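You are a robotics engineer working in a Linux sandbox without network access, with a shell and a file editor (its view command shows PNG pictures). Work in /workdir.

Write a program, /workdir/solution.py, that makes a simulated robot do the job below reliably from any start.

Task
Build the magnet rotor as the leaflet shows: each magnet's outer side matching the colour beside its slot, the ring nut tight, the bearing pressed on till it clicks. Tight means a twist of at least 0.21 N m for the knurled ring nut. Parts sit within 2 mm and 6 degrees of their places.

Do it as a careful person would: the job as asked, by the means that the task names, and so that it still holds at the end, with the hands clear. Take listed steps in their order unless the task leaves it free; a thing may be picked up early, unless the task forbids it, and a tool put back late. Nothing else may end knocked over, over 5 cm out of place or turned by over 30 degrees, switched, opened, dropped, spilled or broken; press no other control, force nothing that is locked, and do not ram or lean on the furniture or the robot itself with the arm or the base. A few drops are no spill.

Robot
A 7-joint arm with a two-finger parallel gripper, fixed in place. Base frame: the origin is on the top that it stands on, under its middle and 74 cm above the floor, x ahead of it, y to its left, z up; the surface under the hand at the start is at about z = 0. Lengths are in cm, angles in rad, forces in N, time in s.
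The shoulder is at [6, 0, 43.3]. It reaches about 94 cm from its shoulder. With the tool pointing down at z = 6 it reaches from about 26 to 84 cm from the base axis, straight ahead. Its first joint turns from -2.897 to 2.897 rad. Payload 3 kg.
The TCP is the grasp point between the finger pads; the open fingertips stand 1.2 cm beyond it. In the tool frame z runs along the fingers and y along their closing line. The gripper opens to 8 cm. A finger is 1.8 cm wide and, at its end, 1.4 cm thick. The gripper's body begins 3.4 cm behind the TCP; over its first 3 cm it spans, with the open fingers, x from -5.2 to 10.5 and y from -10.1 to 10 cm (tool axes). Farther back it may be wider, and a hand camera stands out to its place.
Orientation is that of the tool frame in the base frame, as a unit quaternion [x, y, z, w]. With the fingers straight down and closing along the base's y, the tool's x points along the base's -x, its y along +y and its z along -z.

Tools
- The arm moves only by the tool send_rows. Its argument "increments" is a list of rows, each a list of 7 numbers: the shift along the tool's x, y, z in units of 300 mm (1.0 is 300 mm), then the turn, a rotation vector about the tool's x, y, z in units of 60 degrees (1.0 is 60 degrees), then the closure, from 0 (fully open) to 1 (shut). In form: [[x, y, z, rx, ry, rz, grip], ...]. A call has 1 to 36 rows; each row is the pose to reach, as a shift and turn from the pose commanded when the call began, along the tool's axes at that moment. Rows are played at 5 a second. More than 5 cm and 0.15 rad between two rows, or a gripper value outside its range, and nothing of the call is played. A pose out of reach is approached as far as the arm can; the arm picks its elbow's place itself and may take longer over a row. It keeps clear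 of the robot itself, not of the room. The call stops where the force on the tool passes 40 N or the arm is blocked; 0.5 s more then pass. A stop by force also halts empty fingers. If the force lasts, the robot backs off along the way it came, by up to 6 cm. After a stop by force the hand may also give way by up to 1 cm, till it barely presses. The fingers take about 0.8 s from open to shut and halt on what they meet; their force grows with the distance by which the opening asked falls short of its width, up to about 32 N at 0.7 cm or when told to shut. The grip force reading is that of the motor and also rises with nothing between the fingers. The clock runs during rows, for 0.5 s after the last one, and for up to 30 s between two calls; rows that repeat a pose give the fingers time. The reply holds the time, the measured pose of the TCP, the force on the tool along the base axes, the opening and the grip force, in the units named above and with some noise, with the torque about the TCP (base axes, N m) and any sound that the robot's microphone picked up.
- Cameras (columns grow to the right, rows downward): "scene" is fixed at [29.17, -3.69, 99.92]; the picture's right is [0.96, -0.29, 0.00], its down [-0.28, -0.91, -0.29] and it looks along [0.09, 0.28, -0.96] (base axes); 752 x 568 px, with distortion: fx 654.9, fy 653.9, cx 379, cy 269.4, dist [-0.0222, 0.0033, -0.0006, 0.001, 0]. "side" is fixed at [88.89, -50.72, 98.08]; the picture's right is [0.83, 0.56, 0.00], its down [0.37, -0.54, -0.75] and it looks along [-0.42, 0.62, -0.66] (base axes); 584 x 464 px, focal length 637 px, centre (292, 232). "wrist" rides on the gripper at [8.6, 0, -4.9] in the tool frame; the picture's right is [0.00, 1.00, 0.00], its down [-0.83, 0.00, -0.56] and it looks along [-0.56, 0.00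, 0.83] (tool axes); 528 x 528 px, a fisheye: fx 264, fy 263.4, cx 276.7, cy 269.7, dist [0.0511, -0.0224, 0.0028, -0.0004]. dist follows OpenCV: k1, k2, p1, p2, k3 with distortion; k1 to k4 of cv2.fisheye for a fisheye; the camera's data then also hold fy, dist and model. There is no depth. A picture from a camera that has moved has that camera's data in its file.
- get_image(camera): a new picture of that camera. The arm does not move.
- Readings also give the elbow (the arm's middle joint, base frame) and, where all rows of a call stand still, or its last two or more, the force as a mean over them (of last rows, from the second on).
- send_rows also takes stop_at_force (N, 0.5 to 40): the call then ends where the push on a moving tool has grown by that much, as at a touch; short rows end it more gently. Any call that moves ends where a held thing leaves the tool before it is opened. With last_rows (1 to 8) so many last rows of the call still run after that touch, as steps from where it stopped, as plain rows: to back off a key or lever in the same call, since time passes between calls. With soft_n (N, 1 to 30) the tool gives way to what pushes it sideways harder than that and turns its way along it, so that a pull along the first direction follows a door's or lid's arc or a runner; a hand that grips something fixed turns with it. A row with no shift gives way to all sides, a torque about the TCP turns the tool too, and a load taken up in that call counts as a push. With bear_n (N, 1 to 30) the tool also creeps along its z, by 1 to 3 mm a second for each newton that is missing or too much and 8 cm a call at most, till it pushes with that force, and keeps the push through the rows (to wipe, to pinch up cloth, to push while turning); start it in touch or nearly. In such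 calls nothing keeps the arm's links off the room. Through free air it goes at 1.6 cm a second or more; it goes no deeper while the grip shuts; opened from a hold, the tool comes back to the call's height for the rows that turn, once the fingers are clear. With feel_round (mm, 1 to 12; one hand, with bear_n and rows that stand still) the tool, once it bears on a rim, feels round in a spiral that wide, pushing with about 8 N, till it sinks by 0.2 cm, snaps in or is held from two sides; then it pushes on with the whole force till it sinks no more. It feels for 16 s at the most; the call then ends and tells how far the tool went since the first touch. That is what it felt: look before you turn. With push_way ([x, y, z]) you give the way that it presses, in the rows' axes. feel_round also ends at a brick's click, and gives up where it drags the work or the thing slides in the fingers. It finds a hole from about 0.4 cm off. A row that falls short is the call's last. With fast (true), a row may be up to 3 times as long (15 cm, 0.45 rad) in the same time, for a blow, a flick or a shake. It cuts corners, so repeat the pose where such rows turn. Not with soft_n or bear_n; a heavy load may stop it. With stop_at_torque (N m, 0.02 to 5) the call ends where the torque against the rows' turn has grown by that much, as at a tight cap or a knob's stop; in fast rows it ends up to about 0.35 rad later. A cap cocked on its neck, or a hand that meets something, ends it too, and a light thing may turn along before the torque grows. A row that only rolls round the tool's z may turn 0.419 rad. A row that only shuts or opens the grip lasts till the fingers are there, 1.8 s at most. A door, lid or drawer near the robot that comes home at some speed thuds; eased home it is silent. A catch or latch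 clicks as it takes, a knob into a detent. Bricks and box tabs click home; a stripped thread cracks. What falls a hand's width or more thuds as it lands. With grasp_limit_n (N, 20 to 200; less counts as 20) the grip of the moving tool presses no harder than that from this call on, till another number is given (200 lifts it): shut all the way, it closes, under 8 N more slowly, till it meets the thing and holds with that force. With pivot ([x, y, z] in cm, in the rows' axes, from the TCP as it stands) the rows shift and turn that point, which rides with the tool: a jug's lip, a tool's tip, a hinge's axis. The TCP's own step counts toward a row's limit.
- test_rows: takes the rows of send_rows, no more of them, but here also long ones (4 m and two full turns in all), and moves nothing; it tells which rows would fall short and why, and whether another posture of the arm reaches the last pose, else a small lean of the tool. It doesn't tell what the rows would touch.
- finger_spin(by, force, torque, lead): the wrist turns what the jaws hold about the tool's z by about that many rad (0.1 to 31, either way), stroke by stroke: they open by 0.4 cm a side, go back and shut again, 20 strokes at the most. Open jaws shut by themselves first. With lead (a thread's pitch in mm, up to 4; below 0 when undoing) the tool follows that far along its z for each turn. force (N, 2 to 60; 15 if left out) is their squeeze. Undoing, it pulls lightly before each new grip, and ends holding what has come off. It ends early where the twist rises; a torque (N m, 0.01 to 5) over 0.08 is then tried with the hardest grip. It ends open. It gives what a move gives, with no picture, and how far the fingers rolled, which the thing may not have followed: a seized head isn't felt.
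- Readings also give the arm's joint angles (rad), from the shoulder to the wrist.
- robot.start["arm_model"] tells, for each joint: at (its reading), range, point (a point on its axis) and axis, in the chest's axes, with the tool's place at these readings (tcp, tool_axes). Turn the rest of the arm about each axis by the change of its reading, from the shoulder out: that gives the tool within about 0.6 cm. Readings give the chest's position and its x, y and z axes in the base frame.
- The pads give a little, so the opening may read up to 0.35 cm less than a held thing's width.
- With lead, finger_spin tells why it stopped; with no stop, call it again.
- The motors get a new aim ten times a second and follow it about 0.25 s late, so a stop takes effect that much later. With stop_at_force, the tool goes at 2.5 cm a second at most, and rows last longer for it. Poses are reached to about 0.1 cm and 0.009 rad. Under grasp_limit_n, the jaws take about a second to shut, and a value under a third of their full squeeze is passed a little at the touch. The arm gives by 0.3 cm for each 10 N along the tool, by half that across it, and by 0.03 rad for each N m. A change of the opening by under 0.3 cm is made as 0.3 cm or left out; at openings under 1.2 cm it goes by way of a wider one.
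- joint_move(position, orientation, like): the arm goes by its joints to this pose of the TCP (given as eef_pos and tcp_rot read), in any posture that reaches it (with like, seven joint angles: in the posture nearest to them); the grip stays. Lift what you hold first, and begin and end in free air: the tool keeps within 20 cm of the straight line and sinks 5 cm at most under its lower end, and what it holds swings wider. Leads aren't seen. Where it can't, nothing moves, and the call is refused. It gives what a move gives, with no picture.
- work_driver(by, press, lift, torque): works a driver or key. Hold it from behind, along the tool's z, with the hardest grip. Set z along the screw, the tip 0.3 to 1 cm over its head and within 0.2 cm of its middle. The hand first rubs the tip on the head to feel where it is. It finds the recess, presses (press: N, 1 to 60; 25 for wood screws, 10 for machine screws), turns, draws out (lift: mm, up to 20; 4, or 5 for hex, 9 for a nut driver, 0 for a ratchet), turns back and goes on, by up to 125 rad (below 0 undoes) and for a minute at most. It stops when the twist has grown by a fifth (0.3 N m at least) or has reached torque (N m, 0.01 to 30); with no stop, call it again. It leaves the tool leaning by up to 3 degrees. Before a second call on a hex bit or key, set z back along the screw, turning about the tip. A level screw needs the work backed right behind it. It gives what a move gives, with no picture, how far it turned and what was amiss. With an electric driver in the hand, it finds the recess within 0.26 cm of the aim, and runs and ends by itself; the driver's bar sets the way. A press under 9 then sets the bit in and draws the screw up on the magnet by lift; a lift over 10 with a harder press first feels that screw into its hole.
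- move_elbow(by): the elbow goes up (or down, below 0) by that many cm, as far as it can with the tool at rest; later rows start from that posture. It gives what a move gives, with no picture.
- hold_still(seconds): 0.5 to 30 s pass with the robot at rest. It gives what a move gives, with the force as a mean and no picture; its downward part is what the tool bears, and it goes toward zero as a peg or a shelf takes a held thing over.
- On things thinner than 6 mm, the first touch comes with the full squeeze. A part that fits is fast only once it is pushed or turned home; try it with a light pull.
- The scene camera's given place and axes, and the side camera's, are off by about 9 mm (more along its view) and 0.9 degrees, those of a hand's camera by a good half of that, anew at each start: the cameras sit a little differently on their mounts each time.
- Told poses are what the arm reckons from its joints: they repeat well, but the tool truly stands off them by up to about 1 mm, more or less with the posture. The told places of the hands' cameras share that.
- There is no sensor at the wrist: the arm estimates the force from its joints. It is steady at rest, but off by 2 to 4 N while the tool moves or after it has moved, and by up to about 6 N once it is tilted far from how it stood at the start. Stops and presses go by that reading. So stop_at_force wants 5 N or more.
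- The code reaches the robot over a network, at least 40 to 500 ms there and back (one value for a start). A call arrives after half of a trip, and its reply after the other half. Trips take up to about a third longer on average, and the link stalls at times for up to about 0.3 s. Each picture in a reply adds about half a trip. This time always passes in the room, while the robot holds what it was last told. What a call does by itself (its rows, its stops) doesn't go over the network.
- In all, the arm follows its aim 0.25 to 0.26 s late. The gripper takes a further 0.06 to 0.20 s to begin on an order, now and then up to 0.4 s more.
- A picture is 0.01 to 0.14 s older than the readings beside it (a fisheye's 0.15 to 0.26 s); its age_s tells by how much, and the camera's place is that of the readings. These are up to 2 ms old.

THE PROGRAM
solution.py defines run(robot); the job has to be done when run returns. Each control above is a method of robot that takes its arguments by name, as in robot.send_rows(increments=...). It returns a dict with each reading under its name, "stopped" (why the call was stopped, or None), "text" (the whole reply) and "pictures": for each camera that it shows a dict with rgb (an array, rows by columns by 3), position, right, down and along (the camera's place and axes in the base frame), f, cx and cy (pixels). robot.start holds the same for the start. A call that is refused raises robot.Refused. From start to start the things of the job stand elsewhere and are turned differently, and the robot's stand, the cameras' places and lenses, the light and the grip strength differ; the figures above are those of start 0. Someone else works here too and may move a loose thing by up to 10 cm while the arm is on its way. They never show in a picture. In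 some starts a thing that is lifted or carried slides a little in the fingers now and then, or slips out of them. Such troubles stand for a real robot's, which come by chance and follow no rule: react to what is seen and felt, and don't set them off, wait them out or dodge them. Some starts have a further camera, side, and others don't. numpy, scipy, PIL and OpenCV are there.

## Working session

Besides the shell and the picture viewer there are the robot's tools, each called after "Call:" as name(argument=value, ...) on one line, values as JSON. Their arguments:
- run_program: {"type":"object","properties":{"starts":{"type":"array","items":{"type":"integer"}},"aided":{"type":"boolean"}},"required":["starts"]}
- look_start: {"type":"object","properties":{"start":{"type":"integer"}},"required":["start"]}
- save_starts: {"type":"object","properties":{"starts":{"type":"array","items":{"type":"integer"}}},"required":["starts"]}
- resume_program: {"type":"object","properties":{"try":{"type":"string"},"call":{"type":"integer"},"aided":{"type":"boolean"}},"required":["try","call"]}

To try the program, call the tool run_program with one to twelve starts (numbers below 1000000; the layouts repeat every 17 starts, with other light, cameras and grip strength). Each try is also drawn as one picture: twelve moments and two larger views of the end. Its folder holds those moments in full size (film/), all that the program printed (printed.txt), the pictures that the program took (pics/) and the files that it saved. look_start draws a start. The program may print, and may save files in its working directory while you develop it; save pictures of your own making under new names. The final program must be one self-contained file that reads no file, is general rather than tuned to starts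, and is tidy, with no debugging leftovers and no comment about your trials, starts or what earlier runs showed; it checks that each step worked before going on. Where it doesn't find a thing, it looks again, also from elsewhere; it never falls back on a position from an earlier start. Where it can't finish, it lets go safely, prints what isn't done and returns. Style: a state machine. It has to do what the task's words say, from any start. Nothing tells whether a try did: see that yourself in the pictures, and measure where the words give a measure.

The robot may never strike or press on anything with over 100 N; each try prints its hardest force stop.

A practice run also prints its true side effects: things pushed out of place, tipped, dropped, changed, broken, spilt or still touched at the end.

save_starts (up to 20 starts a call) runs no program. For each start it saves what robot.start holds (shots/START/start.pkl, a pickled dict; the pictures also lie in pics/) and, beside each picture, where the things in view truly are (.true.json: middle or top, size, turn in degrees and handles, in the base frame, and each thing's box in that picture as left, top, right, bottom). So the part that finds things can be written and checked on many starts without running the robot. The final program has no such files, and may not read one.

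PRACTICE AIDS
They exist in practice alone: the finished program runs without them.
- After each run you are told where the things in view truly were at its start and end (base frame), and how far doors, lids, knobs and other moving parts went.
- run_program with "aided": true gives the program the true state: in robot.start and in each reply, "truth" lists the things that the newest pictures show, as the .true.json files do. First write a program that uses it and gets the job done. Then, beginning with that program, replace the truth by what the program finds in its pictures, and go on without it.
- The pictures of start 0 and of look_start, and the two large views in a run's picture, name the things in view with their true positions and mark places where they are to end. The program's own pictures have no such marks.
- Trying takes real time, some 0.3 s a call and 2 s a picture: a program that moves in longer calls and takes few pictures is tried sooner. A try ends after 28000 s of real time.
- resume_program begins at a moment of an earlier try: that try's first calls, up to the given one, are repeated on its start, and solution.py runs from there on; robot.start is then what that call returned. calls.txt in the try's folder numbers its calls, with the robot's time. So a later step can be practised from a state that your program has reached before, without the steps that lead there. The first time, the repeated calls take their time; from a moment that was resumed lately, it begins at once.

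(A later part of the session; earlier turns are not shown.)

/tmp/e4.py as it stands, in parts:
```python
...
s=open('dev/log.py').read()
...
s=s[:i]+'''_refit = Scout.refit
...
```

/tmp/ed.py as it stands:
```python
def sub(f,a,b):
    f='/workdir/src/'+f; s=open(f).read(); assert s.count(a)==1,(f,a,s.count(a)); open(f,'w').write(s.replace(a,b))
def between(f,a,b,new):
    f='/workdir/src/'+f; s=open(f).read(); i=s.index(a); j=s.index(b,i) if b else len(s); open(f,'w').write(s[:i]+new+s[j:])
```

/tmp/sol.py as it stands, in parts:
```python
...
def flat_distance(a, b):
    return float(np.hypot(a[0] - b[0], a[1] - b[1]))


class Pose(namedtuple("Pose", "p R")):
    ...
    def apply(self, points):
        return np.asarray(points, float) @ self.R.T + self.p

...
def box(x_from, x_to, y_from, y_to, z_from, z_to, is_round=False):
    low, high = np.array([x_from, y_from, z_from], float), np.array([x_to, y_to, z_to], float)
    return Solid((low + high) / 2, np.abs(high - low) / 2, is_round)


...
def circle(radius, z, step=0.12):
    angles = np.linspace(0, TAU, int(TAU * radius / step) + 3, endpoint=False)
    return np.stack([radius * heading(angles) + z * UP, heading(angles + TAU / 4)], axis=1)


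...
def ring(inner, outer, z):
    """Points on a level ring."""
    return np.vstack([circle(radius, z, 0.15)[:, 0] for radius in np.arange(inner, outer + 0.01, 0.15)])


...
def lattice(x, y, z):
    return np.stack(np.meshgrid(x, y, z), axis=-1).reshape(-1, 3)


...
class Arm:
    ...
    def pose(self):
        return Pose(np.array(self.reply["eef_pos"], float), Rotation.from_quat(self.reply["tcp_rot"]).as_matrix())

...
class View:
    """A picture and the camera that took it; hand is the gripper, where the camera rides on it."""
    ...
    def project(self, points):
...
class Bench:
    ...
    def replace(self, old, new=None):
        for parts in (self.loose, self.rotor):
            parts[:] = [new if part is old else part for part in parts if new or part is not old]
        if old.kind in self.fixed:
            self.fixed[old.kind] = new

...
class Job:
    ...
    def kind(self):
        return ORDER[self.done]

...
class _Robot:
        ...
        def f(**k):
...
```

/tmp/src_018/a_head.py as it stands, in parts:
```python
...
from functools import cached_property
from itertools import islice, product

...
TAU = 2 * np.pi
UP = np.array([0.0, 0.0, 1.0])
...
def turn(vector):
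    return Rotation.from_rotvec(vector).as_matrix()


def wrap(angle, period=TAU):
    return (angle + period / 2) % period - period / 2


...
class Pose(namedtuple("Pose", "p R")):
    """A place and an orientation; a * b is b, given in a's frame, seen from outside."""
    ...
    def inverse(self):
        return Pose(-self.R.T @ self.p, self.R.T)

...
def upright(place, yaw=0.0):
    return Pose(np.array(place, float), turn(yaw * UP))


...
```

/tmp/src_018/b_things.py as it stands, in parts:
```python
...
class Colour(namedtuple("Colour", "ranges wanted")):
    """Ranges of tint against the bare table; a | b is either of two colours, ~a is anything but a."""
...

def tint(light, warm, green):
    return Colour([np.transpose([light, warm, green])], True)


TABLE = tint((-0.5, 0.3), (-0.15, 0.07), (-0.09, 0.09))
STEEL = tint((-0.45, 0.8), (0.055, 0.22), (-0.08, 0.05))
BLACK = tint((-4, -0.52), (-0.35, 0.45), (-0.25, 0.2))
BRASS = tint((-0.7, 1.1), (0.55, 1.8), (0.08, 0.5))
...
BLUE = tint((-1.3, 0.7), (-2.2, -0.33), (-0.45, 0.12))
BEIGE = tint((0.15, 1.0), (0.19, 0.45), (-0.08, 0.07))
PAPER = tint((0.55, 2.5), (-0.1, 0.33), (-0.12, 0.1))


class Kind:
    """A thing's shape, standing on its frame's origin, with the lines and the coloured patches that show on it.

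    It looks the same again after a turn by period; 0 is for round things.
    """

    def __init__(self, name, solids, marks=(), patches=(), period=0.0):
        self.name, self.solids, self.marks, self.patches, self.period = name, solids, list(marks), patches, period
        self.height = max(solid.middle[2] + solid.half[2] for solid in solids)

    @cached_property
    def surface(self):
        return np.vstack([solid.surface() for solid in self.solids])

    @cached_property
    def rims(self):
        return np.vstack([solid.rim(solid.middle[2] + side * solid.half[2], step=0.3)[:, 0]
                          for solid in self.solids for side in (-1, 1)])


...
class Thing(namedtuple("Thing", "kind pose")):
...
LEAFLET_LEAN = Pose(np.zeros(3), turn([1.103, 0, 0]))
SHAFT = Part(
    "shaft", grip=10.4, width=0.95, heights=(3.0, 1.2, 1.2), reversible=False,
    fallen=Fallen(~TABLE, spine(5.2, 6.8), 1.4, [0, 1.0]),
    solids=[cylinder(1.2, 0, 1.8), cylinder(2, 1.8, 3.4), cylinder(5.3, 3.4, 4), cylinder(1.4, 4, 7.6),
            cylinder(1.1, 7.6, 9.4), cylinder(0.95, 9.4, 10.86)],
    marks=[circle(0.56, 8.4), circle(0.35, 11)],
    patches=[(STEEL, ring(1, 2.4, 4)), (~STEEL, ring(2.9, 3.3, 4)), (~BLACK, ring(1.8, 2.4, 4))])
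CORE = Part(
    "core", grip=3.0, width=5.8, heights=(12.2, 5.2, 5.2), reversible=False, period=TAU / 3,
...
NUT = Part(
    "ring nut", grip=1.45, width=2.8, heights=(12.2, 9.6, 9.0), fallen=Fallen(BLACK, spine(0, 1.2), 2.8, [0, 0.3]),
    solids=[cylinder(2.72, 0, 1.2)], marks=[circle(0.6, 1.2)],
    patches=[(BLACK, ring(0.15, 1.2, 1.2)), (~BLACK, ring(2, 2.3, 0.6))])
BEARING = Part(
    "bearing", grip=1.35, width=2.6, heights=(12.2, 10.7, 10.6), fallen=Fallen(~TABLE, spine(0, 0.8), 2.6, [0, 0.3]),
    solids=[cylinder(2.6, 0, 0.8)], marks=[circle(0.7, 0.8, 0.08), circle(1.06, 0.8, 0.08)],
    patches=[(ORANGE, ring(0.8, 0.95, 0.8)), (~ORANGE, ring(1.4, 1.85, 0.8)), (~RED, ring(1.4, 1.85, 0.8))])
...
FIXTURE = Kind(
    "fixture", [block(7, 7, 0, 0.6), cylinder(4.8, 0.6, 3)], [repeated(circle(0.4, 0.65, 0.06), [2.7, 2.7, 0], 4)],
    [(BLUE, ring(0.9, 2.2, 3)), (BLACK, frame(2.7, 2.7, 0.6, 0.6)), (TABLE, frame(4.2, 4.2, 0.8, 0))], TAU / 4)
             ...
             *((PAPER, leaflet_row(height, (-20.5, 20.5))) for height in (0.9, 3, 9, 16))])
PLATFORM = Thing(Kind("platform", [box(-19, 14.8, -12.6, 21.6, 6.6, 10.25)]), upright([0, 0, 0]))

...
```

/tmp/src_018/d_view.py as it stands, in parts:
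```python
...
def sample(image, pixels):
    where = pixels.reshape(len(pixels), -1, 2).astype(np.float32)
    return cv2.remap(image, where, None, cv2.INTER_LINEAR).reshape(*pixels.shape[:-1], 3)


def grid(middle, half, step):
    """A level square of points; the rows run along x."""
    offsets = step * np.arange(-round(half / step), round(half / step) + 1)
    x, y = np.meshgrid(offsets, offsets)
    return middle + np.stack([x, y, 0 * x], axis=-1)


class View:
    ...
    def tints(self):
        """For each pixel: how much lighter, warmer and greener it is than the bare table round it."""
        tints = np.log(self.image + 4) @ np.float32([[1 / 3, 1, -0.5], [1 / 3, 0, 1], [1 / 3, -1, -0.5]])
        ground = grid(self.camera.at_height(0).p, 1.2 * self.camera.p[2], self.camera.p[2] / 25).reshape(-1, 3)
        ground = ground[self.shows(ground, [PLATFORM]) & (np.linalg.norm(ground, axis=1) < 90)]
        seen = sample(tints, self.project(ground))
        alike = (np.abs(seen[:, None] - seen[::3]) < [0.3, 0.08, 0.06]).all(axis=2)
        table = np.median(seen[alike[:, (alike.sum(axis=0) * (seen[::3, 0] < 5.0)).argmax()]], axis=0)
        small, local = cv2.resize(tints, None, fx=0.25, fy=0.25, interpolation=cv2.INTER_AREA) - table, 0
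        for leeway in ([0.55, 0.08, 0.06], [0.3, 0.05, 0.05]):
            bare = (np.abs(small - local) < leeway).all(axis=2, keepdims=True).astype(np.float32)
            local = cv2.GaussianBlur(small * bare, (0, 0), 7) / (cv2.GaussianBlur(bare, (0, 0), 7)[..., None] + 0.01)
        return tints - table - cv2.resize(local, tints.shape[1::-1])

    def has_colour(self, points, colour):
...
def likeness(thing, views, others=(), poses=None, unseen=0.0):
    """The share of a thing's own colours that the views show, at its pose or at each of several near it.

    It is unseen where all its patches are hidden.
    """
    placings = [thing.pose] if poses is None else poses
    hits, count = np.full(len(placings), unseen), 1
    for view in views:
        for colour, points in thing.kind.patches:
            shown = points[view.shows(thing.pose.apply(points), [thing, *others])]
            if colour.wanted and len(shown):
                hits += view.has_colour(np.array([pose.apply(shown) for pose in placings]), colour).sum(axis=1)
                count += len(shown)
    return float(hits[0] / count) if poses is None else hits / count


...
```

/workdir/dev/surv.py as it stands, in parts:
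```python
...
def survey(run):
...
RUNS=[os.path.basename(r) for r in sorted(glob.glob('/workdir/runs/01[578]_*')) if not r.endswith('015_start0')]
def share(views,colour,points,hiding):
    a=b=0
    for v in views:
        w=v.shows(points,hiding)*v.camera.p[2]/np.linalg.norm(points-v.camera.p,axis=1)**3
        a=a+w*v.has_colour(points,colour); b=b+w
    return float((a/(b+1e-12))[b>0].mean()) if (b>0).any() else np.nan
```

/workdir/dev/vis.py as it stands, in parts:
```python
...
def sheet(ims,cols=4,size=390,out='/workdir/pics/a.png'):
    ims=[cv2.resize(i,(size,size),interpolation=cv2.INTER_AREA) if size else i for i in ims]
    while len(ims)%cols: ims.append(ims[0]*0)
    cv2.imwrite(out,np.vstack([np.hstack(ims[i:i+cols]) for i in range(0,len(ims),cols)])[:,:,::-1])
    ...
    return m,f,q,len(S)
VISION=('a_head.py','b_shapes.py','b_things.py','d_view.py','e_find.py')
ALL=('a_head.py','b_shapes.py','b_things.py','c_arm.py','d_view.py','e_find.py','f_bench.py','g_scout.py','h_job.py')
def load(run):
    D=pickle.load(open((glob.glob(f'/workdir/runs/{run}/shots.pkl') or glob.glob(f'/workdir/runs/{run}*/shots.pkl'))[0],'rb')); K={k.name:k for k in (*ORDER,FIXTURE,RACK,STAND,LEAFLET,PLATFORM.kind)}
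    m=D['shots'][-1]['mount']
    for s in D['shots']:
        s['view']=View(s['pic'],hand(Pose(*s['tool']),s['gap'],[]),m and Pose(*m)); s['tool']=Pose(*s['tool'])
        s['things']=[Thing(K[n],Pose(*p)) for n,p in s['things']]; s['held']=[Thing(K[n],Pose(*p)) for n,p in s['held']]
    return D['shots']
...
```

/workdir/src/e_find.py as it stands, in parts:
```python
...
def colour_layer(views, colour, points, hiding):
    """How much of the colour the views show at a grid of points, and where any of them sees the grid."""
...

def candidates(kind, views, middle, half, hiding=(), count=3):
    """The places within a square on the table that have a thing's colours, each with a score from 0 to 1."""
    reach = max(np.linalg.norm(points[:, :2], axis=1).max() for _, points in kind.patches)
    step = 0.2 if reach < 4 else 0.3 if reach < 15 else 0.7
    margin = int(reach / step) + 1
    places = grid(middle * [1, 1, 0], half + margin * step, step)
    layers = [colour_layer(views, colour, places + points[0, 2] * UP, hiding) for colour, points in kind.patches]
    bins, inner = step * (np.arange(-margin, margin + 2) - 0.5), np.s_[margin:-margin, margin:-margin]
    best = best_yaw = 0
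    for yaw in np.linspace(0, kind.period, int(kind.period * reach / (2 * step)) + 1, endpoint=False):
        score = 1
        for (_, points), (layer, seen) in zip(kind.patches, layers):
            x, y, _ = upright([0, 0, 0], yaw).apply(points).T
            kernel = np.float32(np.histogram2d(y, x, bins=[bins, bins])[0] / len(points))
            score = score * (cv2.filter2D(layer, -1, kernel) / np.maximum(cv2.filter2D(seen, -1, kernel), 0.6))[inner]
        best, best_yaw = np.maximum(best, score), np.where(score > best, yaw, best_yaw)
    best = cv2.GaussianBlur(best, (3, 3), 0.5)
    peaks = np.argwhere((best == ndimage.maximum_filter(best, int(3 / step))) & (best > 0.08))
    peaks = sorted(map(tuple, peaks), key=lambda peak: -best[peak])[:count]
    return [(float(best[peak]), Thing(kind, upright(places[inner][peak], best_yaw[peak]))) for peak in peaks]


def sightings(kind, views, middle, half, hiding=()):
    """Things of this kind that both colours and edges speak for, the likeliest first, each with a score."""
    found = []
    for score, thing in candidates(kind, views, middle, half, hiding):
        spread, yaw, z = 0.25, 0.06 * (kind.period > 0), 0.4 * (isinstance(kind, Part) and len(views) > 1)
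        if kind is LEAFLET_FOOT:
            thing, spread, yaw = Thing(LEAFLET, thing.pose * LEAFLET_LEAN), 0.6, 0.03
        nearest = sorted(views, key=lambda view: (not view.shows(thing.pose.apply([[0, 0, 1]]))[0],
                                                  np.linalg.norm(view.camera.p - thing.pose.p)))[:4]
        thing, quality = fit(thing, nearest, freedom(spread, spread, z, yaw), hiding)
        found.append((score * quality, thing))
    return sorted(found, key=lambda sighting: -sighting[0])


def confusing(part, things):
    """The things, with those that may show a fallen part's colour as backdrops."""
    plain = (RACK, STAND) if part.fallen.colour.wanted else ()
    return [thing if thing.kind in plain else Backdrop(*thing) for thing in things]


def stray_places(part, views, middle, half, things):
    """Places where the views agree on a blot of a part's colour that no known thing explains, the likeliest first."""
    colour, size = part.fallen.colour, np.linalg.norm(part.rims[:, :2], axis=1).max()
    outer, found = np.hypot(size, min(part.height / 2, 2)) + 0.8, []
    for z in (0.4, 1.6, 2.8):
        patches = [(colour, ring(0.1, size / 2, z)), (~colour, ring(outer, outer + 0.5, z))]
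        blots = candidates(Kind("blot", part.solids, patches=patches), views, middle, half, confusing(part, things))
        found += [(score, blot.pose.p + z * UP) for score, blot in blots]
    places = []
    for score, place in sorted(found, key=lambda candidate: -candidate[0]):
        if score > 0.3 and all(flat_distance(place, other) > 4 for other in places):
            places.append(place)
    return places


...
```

View /workdir/pics/a.png

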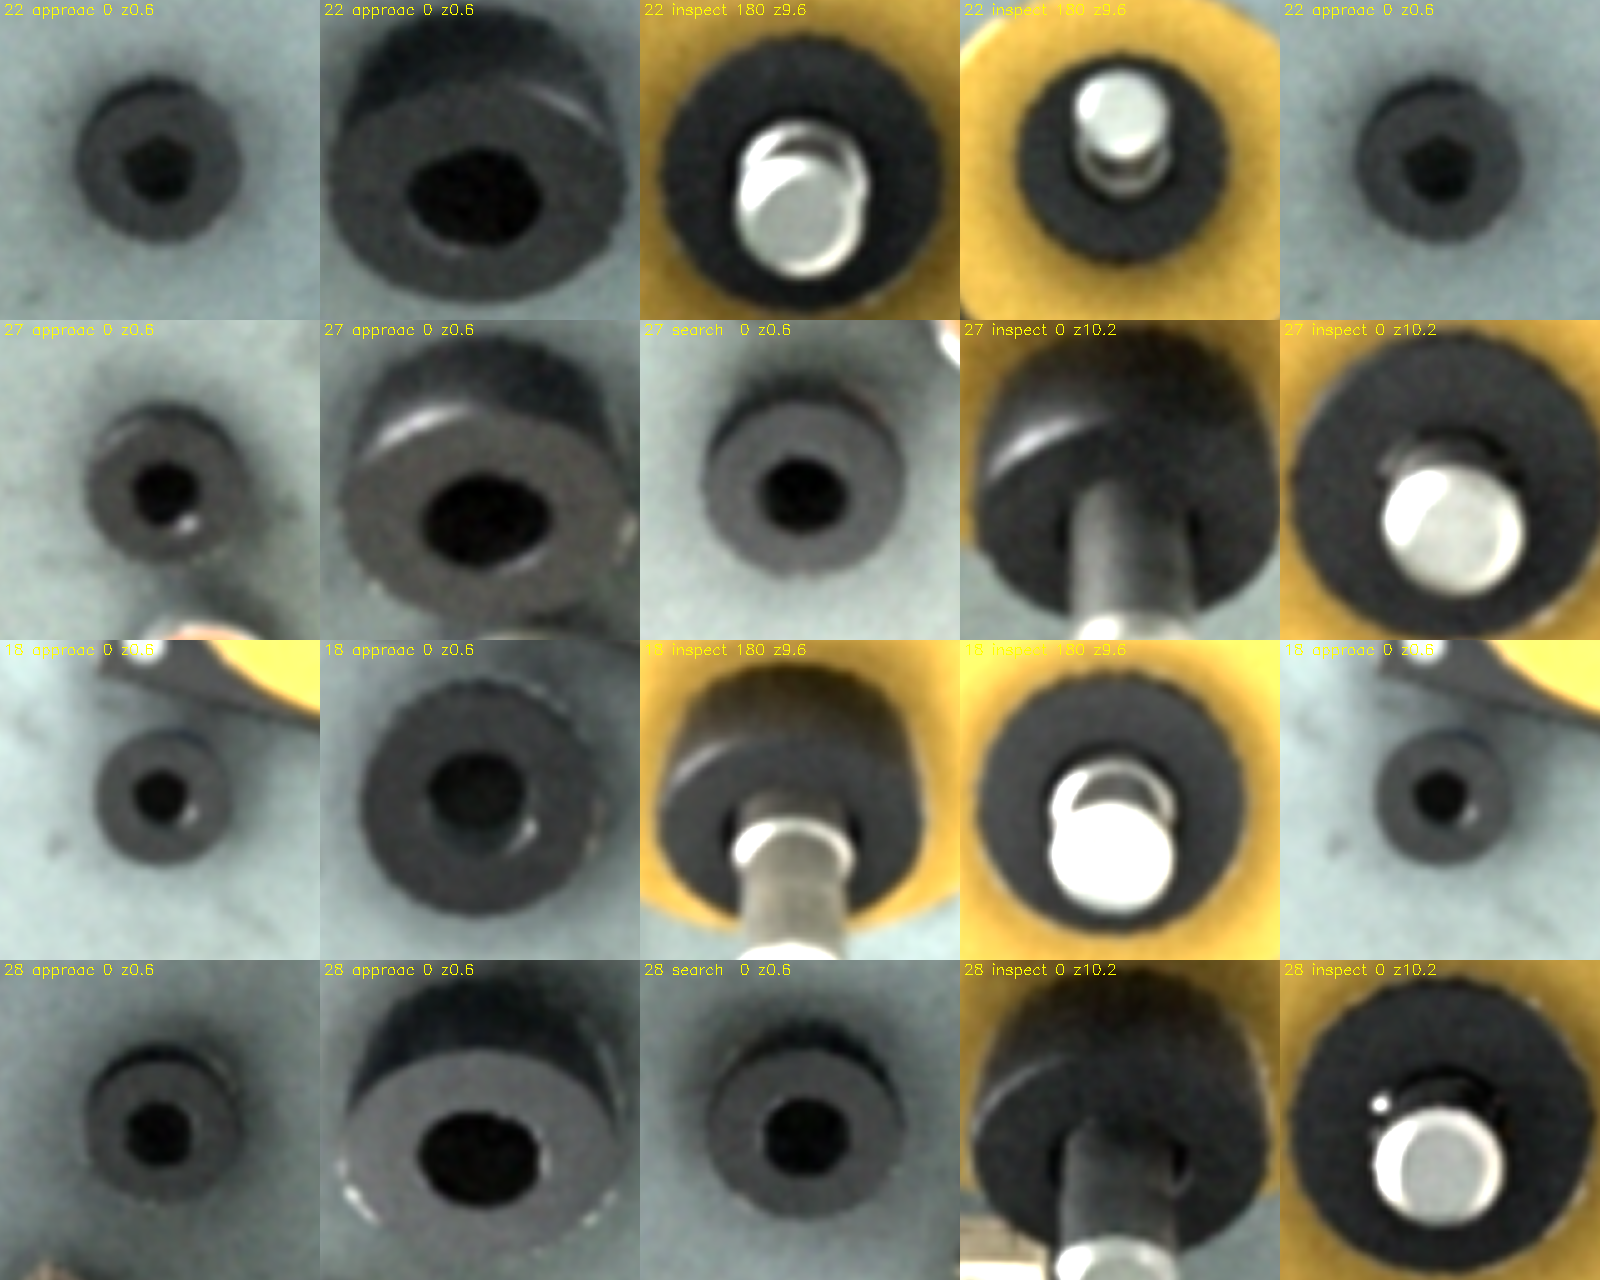

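```bash
cd /workdir; cat /tmp/ed.py; cat > /tmp/e1.py <<'E'
exec(open('/tmp/ed.py').read())
sub('b_things.py','''def tint(light, warm, green):
    return Colour([np.transpose([light, warm, green])], True)

''','''def tint(light=(-9, 9), warm=(-9, 9), green=(-9, 9), contrast=(-9, 9)):
    return Colour([np.transpose([light, warm, green, contrast])], True)

''')
sub('b_things.py','''PAPER = tint((0.55, 2.5), (-0.1, 0.33), (-0.12, 0.1))
''','''PAPER = tint((0.55, 2.5), (-0.1, 0.33), (-0.12, 0.1))
GLINT = tint(warm=(-0.25, 0.4), green=(-0.15, 0.15), contrast=(0.18, 9))  # turned metal, which may mirror the table
''')
sub('b_things.py','''    It looks the same again after a turn by period; 0 is for round things.
    """

    def __init__(self, name, solids, marks=(), patches=(), period=0.0):
        self.name, self.solids, self.marks, self.patches, self.period = name, solids, list(marks), patches, period
''','''    Hints are patches that show in most lights only. It looks the same again after a turn by period, 0 if it is round.
    """

    def __init__(self, name, solids, marks=(), patches=(), period=0.0, hints=()):
        self.name, self.solids, self.marks, self.period = name, solids, list(marks), period
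        self.patches, self.hints = patches, hints
''')
sub('b_things.py','''    patches=[(STEEL, ring(1, 2.4, 4)), (~STEEL, ring(2.9, 3.3, 4)), (~BLACK, ring(1.8, 2.4, 4))])
''','''    patches=[(GLINT, ring(0.7, 0.7, 6.8)), (GLINT, ring(0.55, 0.7, 7.6)), (GLINT, ring(0.55, 0.55, 9.3)),
             (GLINT, ring(0.3, 0.45, 10.86)), (~GLINT, ring(1.6, 2.2, 10)),
             (~(BLACK | BLUE | BRASS | BEIGE), ring(1.5, 2.3, 4))],
    hints=[(STEEL, ring(1.8, 1.95, 4))])
''')
sub('d_view.py','.reshape(*pixels.shape[:-1], 3)','.reshape(*pixels.shape[:-1], image.shape[-1])')
sub('d_view.py','''how much lighter, warmer and greener it is than the bare table round it."""''','''how much lighter, warmer and greener it is than the bare table round it, and its contrast."""''')
sub('d_view.py','''        return tints - table - cv2.resize(local, tints.shape[1::-1])
''','''        contrast = cv2.morphologyEx(tints[..., 0], cv2.MORPH_GRADIENT, np.ones((4, 4)), anchor=(2, 2))
        return np.dstack([tints - table - cv2.resize(local, tints.shape[1::-1]), contrast])
'''.replace("np.ones((4, 4)), anchor=(2, 2))","cv2.getStructuringElement(2, (5, 5)))").replace("        contrast = cv2.morphologyEx(tints[..., 0], cv2.MORPH_GRADIENT, cv2.getStructuringElement(2, (5, 5)))\n","        window = cv2.getStructuringElement(cv2.MORPH_ELLIPSE, (5, 5))\n        contrast = cv2.morphologyEx(tints[..., 0].copy(), cv2.MORPH_GRADIENT, window)\n"))
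sub('d_view.py','for colour, points in thing.kind.patches:','for colour, points in [*thing.kind.patches, *thing.kind.hints]:')
E
python /tmp/e1.py; cat > dev/t18.py <<'E'
exec(open('/workdir/dev/surv.py').read())
for r in RUNS:
    V,things,T=survey(r); s=T['shaft']; F=[t for t in things if t.kind is FIXTURE][0]
    th=[t for t in things if t.kind not in (SHAFT,BEARING,NUT)]
    c=candidates(SHAFT,V,F.pose.p,46,th,4); f=sightings(SHAFT,V,F.pose.p,46,th)
    print(r[4:].ljust(8),'cand',[(round(a,2),round(flat_distance(b.pose.p,s.pose.p),1)) for a,b in c],'| sight',[(round(a,2),round(flat_distance(b.pose.p,s.pose.p),2)) for a,b in f],f and round(f[0][1].pose.p[2]-s.pose.p[2],2),np.array([share(V,col,s.pose.apply(P),th) for col,P in SHAFT.patches]),flush=True)
E
time python dev/t18.py
```

```text
def sub(f,a,b):
    f='/workdir/src/'+f; s=open(f).read(); assert s.count(a)==1,(f,a,s.count(a)); open(f,'w').write(s.replace(a,b))
def between(f,a,b,new):
    f='/workdir/src/'+f; s=open(f).read(); i=s.index(a); j=s.index(b,i) if b else len(s); open(f,'w').write(s[:i]+new+s[j:])
start11  cand [(0.47, 0.1), (0.09, 52.9), (0.08, 34.3), (0.08, 16.7)] | sight [(0.32, 0.12), (0.03, 34.23), (0.01, 50.59)] -0.0 [0.87 0.96 0.86 0.88 0.7  1.  ]
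start12  cand [(0.51, 0.1), (0.12, 31.2)] | sight [(0.39, 0.12), (0.02, 32.36)] -0.01 [0.86 0.98 0.9  0.92 0.82 0.98]
start13  cand [(0.27, 0.2), (0.19, 47.9), (0.15, 50.3), (0.09, 64.0)] | sight [(0.18, 0.07), (0.03, 47.62), (0.02, 51.12)] -0.02 [0.75 0.87 0.83 0.84 0.79 1.  ]
start2   cand [(0.73, 0.1), (0.51, 27.1), (0.36, 46.6), (0.32, 48.3)] | sight [(0.43, 0.06), (0.09, 27.48), (0.05, 47.13)] 0.18 [0.88 0.98 0.96 1.   0.83 1.  ]
start3   cand [(0.61, 0.1), (0.12, 23.2), (0.11, 26.7), (0.09, 56.5)] | sight [(0.42, 0.08), (0.02, 26.75), (0.02, 22.72)] 0.04 [1.   1.   1.   0.97 0.67 1.  ]
start4   cand [(0.5, 0.1), (0.32, 29.5), (0.3, 66.4), (0.14, 56.9)] | sight [(0.35, 0.1), (0.1, 68.43), (0.04, 29.39)] 0.06 [0.85 0.97 0.93 0.94 0.8  0.98]
start5   cand [(0.32, 0.1), (0.3, 47.2), (0.26, 34.7), (0.24, 50.8)] | sight [(0.2, 0.05), (0.11, 50.14), (0.04, 36.02)] -0.01 [0.77 0.87 0.84 0.8  0.79 1.  ]
start6   cand [(0.5, 0.2), (0.19, 56.8)] | sight [(0.37, 0.07), (0.03, 55.93)] 0.02 [0.9  1.   0.98 0.92 0.68 1.  ]
start7   cand [(0.62, 0.1), (0.12, 49.9), (0.12, 21.0), (0.09, 14.1)] | sight [(0.43, 0.04), (0.05, 21.06), (0.02, 50.62)] 0.0 [0.94 1.   0.99 1.   0.67 1.  ]
start8   cand [(0.42, 53.7), (0.4, 0.0), (0.23, 41.9), (0.18, 58.8)] | sight [(0.23, 0.13), (0.11, 53.35), (0.05, 42.17)] -0.02 [0.84 0.94 0.83 0.9  0.74 1.  ]
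start9   cand [(0.59, 0.1), (0.22, 59.1), (0.19, 51.7), (0.09, 43.1)] | sight [(0.32, 0.08), (0.04, 59.31), (0.03, 51.92)] -0.02 [0.82 1.   0.93 0.93 0.85 1.  ]
start17  cand [(0.62, 0.2), (0.1, 22.5)] | sight [(0.38, 0.0), (0.02, 22.97)] -0.17 [0.79 0.95 0.95 1.   0.78 1.  ]
start31  cand [(0.36, 0.1), (0.22, 24.0), (0.18, 24.7), (0.11, 57.3)] | sight [(0.24, 0.07), (0.07, 24.06), (0.05, 24.47)] -0.01 [0.76 0.91 0.88 0.9  0.75 1.  ]
start32  cand [(0.28, 0.1), (0.25, 34.7), (0.25, 61.8), (0.17, 31.9)] | sight [(0.18, 0.07), (0.07, 33.2), (0.06, 63.82)] -0.0 [0.82 0.9  0.91 0.82 0.84 1.  ]
start18  cand [(0.58, 0.2), (0.2, 45.9), (0.13, 28.1), (0.1, 42.3)] | sight [(0.38, 0.16), (0.05, 46.1), (0.02, 28.23)] -0.01 [0.88 0.98 0.86 1.   0.75 1.  ]
start20  cand [(0.58, 0.0), (0.14, 25.3), (0.08, 27.5)] | sight [(0.38, 0.06), (0.05, 26.67), (0.02, 27.54)] 0.1 [0.94 1.   0.78 1.   0.79 1.  ]
start21  cand [(0.52, 0.1), (0.18, 38.9), (0.16, 37.0), (0.14, 37.4)] | sight [(0.33, 0.05), (0.05, 38.49), (0.04, 37.05)] 0.06 [0.86 0.99 0.88 0.91 0.84 0.98]
start22  cand [(0.43, 68.3), (0.41, 34.6), (0.32, 50.0), (0.28, 49.9)] | sight [(0.11, 66.32), (0.07, 49.23), (0.07, 34.56)] 0.67 [0.75 0.79 0.74 0.67 0.76 1.  ]
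start24  cand [(0.49, 0.0), (0.19, 46.7), (0.16, 43.5), (0.14, 20.4)] | sight [(0.34, 0.09), (0.03, 45.74), (0.02, 43.54)] -0.01 [0.86 0.99 0.92 0.95 0.7  1.  ]
start26  cand [(0.55, 0.2), (0.22, 50.8), (0.1, 43.0), (0.09, 33.7)] | sight [(0.35, 0.14), (0.04, 51.09), (0.03, 44.21)] 0.05 [0.81 0.94 0.93 0.96 0.79 1.  ]
start27  cand [(0.54, 0.3), (0.37, 64.3), (0.36, 67.6), (0.27, 34.0)] | sight [(0.38, 0.05), (0.12, 65.96), (0.1, 65.1)] 0.02 [0.83 0.88 0.91 0.9  0.81 0.99]
start28  cand [(0.39, 0.1), (0.12, 52.3)] | sight [(0.28, 0.06), (0.02, 51.79)] 0.01 [0.84 0.92 0.91 0.93 0.72 1.  ]
start29  cand [(0.54, 0.1), (0.23, 66.7), (0.13, 31.9), (0.13, 30.6)] | sight [(0.45, 0.08), (0.11, 64.13), (0.02, 31.88)] 0.01 [0.85 0.98 0.92 0.97 0.81 0.99]
start33  cand [(0.33, 51.6), (0.3, 0.2), (0.27, 52.7), (0.16, 31.0)] | sight [(0.23, 0.01), (0.06, 52.36), (0.05, 52.78)] 0.02 [0.83 0.91 0.82 0.86 0.79 1.  ]
start34  cand [(0.57, 0.2), (0.51, 43.8), (0.37, 46.6), (0.08, 23.5)] | sight [(0.42, 0.04), (0.12, 44.24), (0.07, 46.77)] -0.02 [0.8  0.98 0.96 0.97 0.78 0.99]
start8   cand [(0.43, 53.4), (0.37, 0.2), (0.23, 59.3), (0.22, 41.8)] | sight [(0.21, 0.13), (0.12, 52.35), (0.04, 60.68)] -0.0 [0.81 0.92 0.76 0.88 0.74 1.  ]
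real	6m15.682s
user	6m11.878s
sys	0m3.737s
```

```bash
cd /workdir; cat > /tmp/e2.py <<'E'
exec(open('/tmp/ed.py').read())
sub('b_things.py','''    Hints are patches that show in most lights only. It looks the same again after a turn by period, 0 if it is round.
    """

    def __init__(self, name, solids, marks=(), patches=(), period=0.0, hints=()):
        self.name, self.solids, self.marks, self.period = name, solids, list(marks), period
        self.patches, self.hints = patches, hints
''','''    It may also be known by other patches. It looks the same again after a turn by period; 0 is for round things.
    """

    def __init__(self, name, solids, marks=(), patches=(), period=0.0, other_patches=()):
        self.name, self.solids, self.marks, self.period = name, solids, list(marks), period
        self.looks = [look for look in (patches, other_patches) if look]
''')
between('b_things.py','    patches=[(GLINT, ring(0.7','CORE = Part','''    patches=[(STEEL, ring(1.5, 2.2, 4)[::2]), (~STEEL, ring(2.9, 3.3, 4)), (~BLACK, ring(1.8, 2.4, 4))],
    other_patches=[(GLINT, ring(0.7, 0.7, 6.8)), (GLINT, ring(0.55, 0.7, 7.6)), (GLINT, ring(0.55, 0.55, 9.3)),
                   (GLINT, ring(0.3, 0.45, 10.86)), (~GLINT, ring(1.6, 2.2, 10)),
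                   (~(BLACK | BLUE | BRASS | BEIGE), ring(1.5, 2.3, 4))])
''')
sub('b_things.py','contrast=(0.18, 9))','contrast=(0.16, 9))')
sub('d_view.py','for colour, points in [*thing.kind.patches, *thing.kind.hints]:','for colour, points in chain(*thing.kind.looks):')
sub('a_head.py','from itertools import islice, product','from itertools import chain, islice, product')
between('e_find.py','def candidates(','def sightings(','''def matches(patches, period, views, middle, half, hiding, count=3):
    """The poses within a square on the table at which these patches show, each with a score from 0 to 1."""
    reach = max(np.linalg.norm(points[:, :2], axis=1).max() for _, points in patches)
    step = 0.2 if reach < 4 else 0.3 if reach < 15 else 0.7
    margin = int(reach / step) + 1
    places = grid(middle * [1, 1, 0], half + margin * step, step)
    layers = [colour_layer(views, colour, places + points[0, 2] * UP, hiding) for colour, points in patches]
    bins, inner = step * (np.arange(-margin, margin + 2) - 0.5), np.s_[margin:-margin, margin:-margin]
    best = best_yaw = 0
    for yaw in np.linspace(0, period, int(period * reach / (2 * step)) + 1, endpoint=False):
        score = 1
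        for (_, points), (layer, seen) in zip(patches, layers):
            x, y, _ = upright([0, 0, 0], yaw).apply(points).T
            kernel = np.float32(np.histogram2d(y, x, bins=[bins, bins])[0] / len(points))
            score = score * (cv2.filter2D(layer, -1, kernel) / np.maximum(cv2.filter2D(seen, -1, kernel), 0.6))[inner]
        best, best_yaw = np.maximum(best, score), np.where(score > best, yaw, best_yaw)
    best = cv2.GaussianBlur(best, (3, 3), 0.5).clip(min=0) ** min(1, 3 / len(patches))
    peaks = np.argwhere((best == ndimage.maximum_filter(best, int(3 / step))) & (best > 0.08))
    peaks = sorted(map(tuple, peaks), key=lambda peak: -best[peak])[:count]
    return [(float(best[peak]), upright(places[inner][peak], best_yaw[peak])) for peak in peaks]


def candidates(kind, views, middle, half, hiding=(), count=3):
    """Things of this kind, where the views have one of its looks; each with a score."""
    return [(score, Thing(kind, pose)) for patches in kind.looks
            for score, pose in matches(patches, kind.period, views, middle, half, hiding, count)]


''')
sub('e_find.py','''        blots = candidates(Kind("blot", part.solids, patches=patches), views, middle, half, confusing(part, things))
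        found += [(score, blot.pose.p + z * UP) for score, blot in blots]
''','''        blots = matches(patches, 0.0, views, middle, half, confusing(part, things))
        found += [(score, blot.p + z * UP) for score, blot in blots]
''')
# the wall
sub('b_things.py','''PLATFORM = Thing(''','''WALL = Kind("wall", [box(-80, 70, -3, 50, -0.2, 0)])
WALL_STAND = LEAFLET_LEAN.inverse() * Pose(np.array([0, 17.0, 0]), turn([TAU / 4, 0, 0]))  # seen from the leaflet
PLATFORM = Thing(''')
E
python /tmp/e2.py; sed -i 's/for col,P in SHAFT.patches/for col,P in SHAFT.looks[1]/; s/c=candidates(SHAFT,V,F.pose.p,46,th,4); /c=[]; /; s/^    th=\[t for t in things if t.kind not in (SHAFT,BEARING,NUT)\]/&+[Thing(WALL,T["leaflet"].pose*LEAFLET_LEAN*WALL_STAND)]/; s/^for r in RUNS:/for r in [r for r in RUNS if r[9:] in sys.argv[1:]]:/' dev/t18.py; (python dev/t18.py 21 22 13 32 > /tmp/o1 &  python dev/t18.py 33 5 31 34 > /tmp/o2; wait); cat /tmp/o1 /tmp/o2; cat > /tmp/a.py <<'E'
exec(open('/workdir/dev/surv.py').read())
for r in RUNS:
    D=pickle.load(open(f'/tmp/surv_{r}.pkl','rb')); th=dict(D['after']['things']); R=Pose(*th['rack']); L=[t for t in D['truth'].values() if 'leaflet' in t['name']][0]
    print(r[9:],round(np.degrees(wrap(np.radians(L['yaw'])-R.yaw,np.pi)),1),end=' | ')
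E
python /tmp/a.py
```

```text
start13  cand [] | sight [(0.63, 0.08), (0.37, 0.07), (0.16, 17.16), (0.1, 47.6), (0.08, 39.75), (0.08, 50.53)] -0.02 [0.8  0.89 0.86 0.89 0.77 1.  ]
start32  cand [] | sight [(0.55, 0.07), (0.35, 0.07), (0.18, 20.36), (0.15, 35.15), (0.12, 63.78), (0.08, 45.92)] -0.0 [0.86 0.92 0.92 0.86 0.82 1.  ]
start21  cand [] | sight [(0.48, 0.05), (0.13, 37.41), (0.13, 38.5), (0.11, 35.56), (0.11, 29.68), (0.06, 40.82)] 0.06 [0.87 1.   0.88 0.93 0.82 0.98]
start22  cand [] | sight [(0.6, 0.05), (0.16, 69.33), (0.16, 59.21), (0.14, 49.23), (0.11, 34.08), (0.11, 34.44)] 0.01 [0.8  0.81 0.78 0.7  0.74 1.  ]
start5   cand [] | sight [(0.59, 0.05), (0.36, 0.05), (0.2, 50.06), (0.15, 12.51), (0.12, 34.43), (0.08, 36.27)] -0.01 [0.79 0.89 0.87 0.81 0.76 1.  ]
start31  cand [] | sight [(0.57, 0.07), (0.41, 0.07), (0.16, 24.29), (0.15, 50.65), (0.13, 17.44), (0.12, 24.55)] -0.01 [0.82 0.93 0.9  0.93 0.72 1.  ]
start33  cand [] | sight [(0.59, 0.01), (0.43, 0.01), (0.2, 21.7), (0.12, 51.48), (0.12, 52.62), (0.11, 67.53)] 0.02 [0.88 0.93 0.85 0.86 0.76 1.  ]
start34  cand [] | sight [(0.67, 0.05), (0.56, 0.04), (0.16, 19.17), (0.16, 42.55), (0.15, 31.63), (0.13, 46.48)] -0.03 [0.8  0.99 0.97 0.97 0.75 0.99]
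11 -13.0 | 12 7.7 | 13 11.1 | 2 3.1 | 3 4.9 | 4 1.2 | 5 -3.9 | 6 5.0 | 7 4.0 | 8 -6.9 | 9 1.1 | 17 -8.0 | 31 -16.0 | 32 -15.0 | 18 5.8 | 20 5.0 | 21 1.2 | 22 -4.0 | 24 4.1 | 26 1.1 | 27 -5.9 | 28 -13.0 | 29 7.9 | 33 7.9 | 34 -7.9 | 8 -6.9 | 
```

```bash
cd /workdir; cat > /tmp/a.py <<'E'
exec(open('/workdir/dev/surv.py').read())
ims=[]
hits={'018_start21':[23.31,59.87,15.56],'018_start33':[3.09,56.3,28.43],'018_start26':[4.23,66.01,23.46]}
for r in RUNS:
    D=pickle.load(open(f'/tmp/surv_{r}.pkl','rb')); th=dict(D['after']['things']); R=Pose(*th['rack']); F=Pose(*th['fixture']); t=[t for t in D['truth'].values() if 'leaflet' in t['name']][0]
    L=(upright([*t['centre'][:2],0],np.radians(t['yaw']))*upright([0,-9.65,0]))
    B=upright(F.p,L.yaw+wrap(R.yaw-L.yaw,np.pi)); top=(L*LEAFLET_LEAN).apply([[-21,29.7,0],[21,29.7,0]])
    print(r[9:],'rack',B.inverse().apply(R.p)[:2],'leaf foot',B.inverse().apply(L.p)[:2],'top y',B.inverse().apply(top)[:,1],'robot',B.inverse().apply([0,0,0])[:2],B.inverse().apply(hits[r]) if r in hits else '')
    if r[9:] in ('21','33','26','31','11','13'):
        for s in (D['shots'][4],):
            v=View(s['pic'],None,Pose(*D['after']['mount'])); im=np.clip(v.image*1.2,0,255).astype(np.uint8).copy()
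            for y,c in ((35,(255,0,0)),(40,(0,255,0)),(45,(0,0,255))):
                for p in v.project(B.apply(lattice(np.arange(-70,70,1.5),y,0))): cv2.circle(im,tuple(p.astype(int)),1,c,-1)
            ims.append(im)
sheet(ims,3,528)
E
python /tmp/a.py
```

```text
11 rack [23.13 -3.03] leaf foot [-4.07 18.82] top y [36.59 27.15] robot [-49.98   6.01] 
12 rack [23.12 -3.09] leaf foot [-4.56 16.97] top y [27.42 33.07] robot [-40.04 -33.91] 
13 rack [23.1  -3.03] leaf foot [-6.12 17.88] top y [26.99 35.05] robot [-40.   -34.09] 
2 rack [23.16 -3.05] leaf foot [10.01 16.21] top y [28.43 30.73] robot [-39.87 -34.08] 
3 rack [23.14 -3.08] leaf foot [ 6.03 22.41] top y [33.95 37.57] robot [-50.06 -24.02] 
4 rack [23.19 -3.  ] leaf foot [12.21 14.32] top y [27.26 28.16] robot [-39.76 -34.14] 
5 rack [23.1  -3.02] leaf foot [12.09 18.68] top y [33.49 30.6 ] robot [-39.93 -34.11] 
6 rack [23.11 -3.06] leaf foot [-7.84 17.22] top y [28.75 32.38] robot [-40.02 -34.04] 
7 rack [23.11 -3.06] leaf foot [ 3.77 21.1 ] top y [33.01 35.92] robot [-30.02 -29.06] 
8 rack [23.11 -3.07] leaf foot [ 3.23 22.3 ] top y [38.13 33.05] robot [-40.03 -24.1 ] 
9 rack [23.09 -2.99] leaf foot [-3.7  22.88] top y [35.86 36.68] robot [-39.95 -34.15] 
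17 rack [22.97 -3.03] leaf foot [-7.66 20.81] top y [36.99 31.16] robot [-39.99 -29.15] 
31 rack [23.04 -3.04] leaf foot [ 4.89 18.96] top y [37.61 26.05] robot [-39.93 -33.99] 
32 rack [23.   -2.99] leaf foot [ 8.78 19.4 ] top y [37.78 26.88] robot [-55.06   1.05] 
18 rack [23.05 -3.02] leaf foot [ 2.97 22.28] top y [33.48 37.72] robot [-35.1  -23.79] 
20 rack [23.03 -3.01] leaf foot [ 6.12 22.44] top y [33.94 37.63] robot [-49.89 -24.08] 
21 rack [23.05 -2.99] leaf foot [12.12 14.31] top y [27.27 28.12] robot [-39.91 -34.1 ] [-16.77  25.84  15.56]
22 rack [22.99 -3.02] leaf foot [12.05 18.68] top y [33.52 30.56] robot [-40.06 -34.02] 
24 rack [22.96 -3.03] leaf foot [ 3.78 21.16] top y [33.03 36.01] robot [-29.93 -29.05] 
26 rack [23. -3.] leaf foot [-3.7 23. ] top y [35.99 36.8 ] robot [-39.95 -34.02] [-35.85  32.    23.46]
27 rack [23.   -3.04] leaf foot [ 5.21 21.1 ] top y [36.57 32.27] robot [-39.92 -34.17] 
28 rack [23.06 -3.01] leaf foot [-4.11 18.79] top y [36.56 27.11] robot [-50.02   5.99] 
29 rack [23.04 -3.02] leaf foot [-4.79 16.96] top y [27.33 33.11] robot [-40.11 -34.03] 
33 rack [23.03 -3.02] leaf foot [ 5.73 21.61] top y [31.98 37.77] robot [-34.98 -23.98] [-31.81  32.32  28.43]
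34 rack [23.1  -3.04] leaf foot [-7.64 20.94] top y [37.1 31.3] robot [-39.95 -29.04] 
8 rack [23.03 -3.02] leaf foot [ 3.22 22.29] top y [38.12 33.05] robot [-40.02 -24.11] 
```

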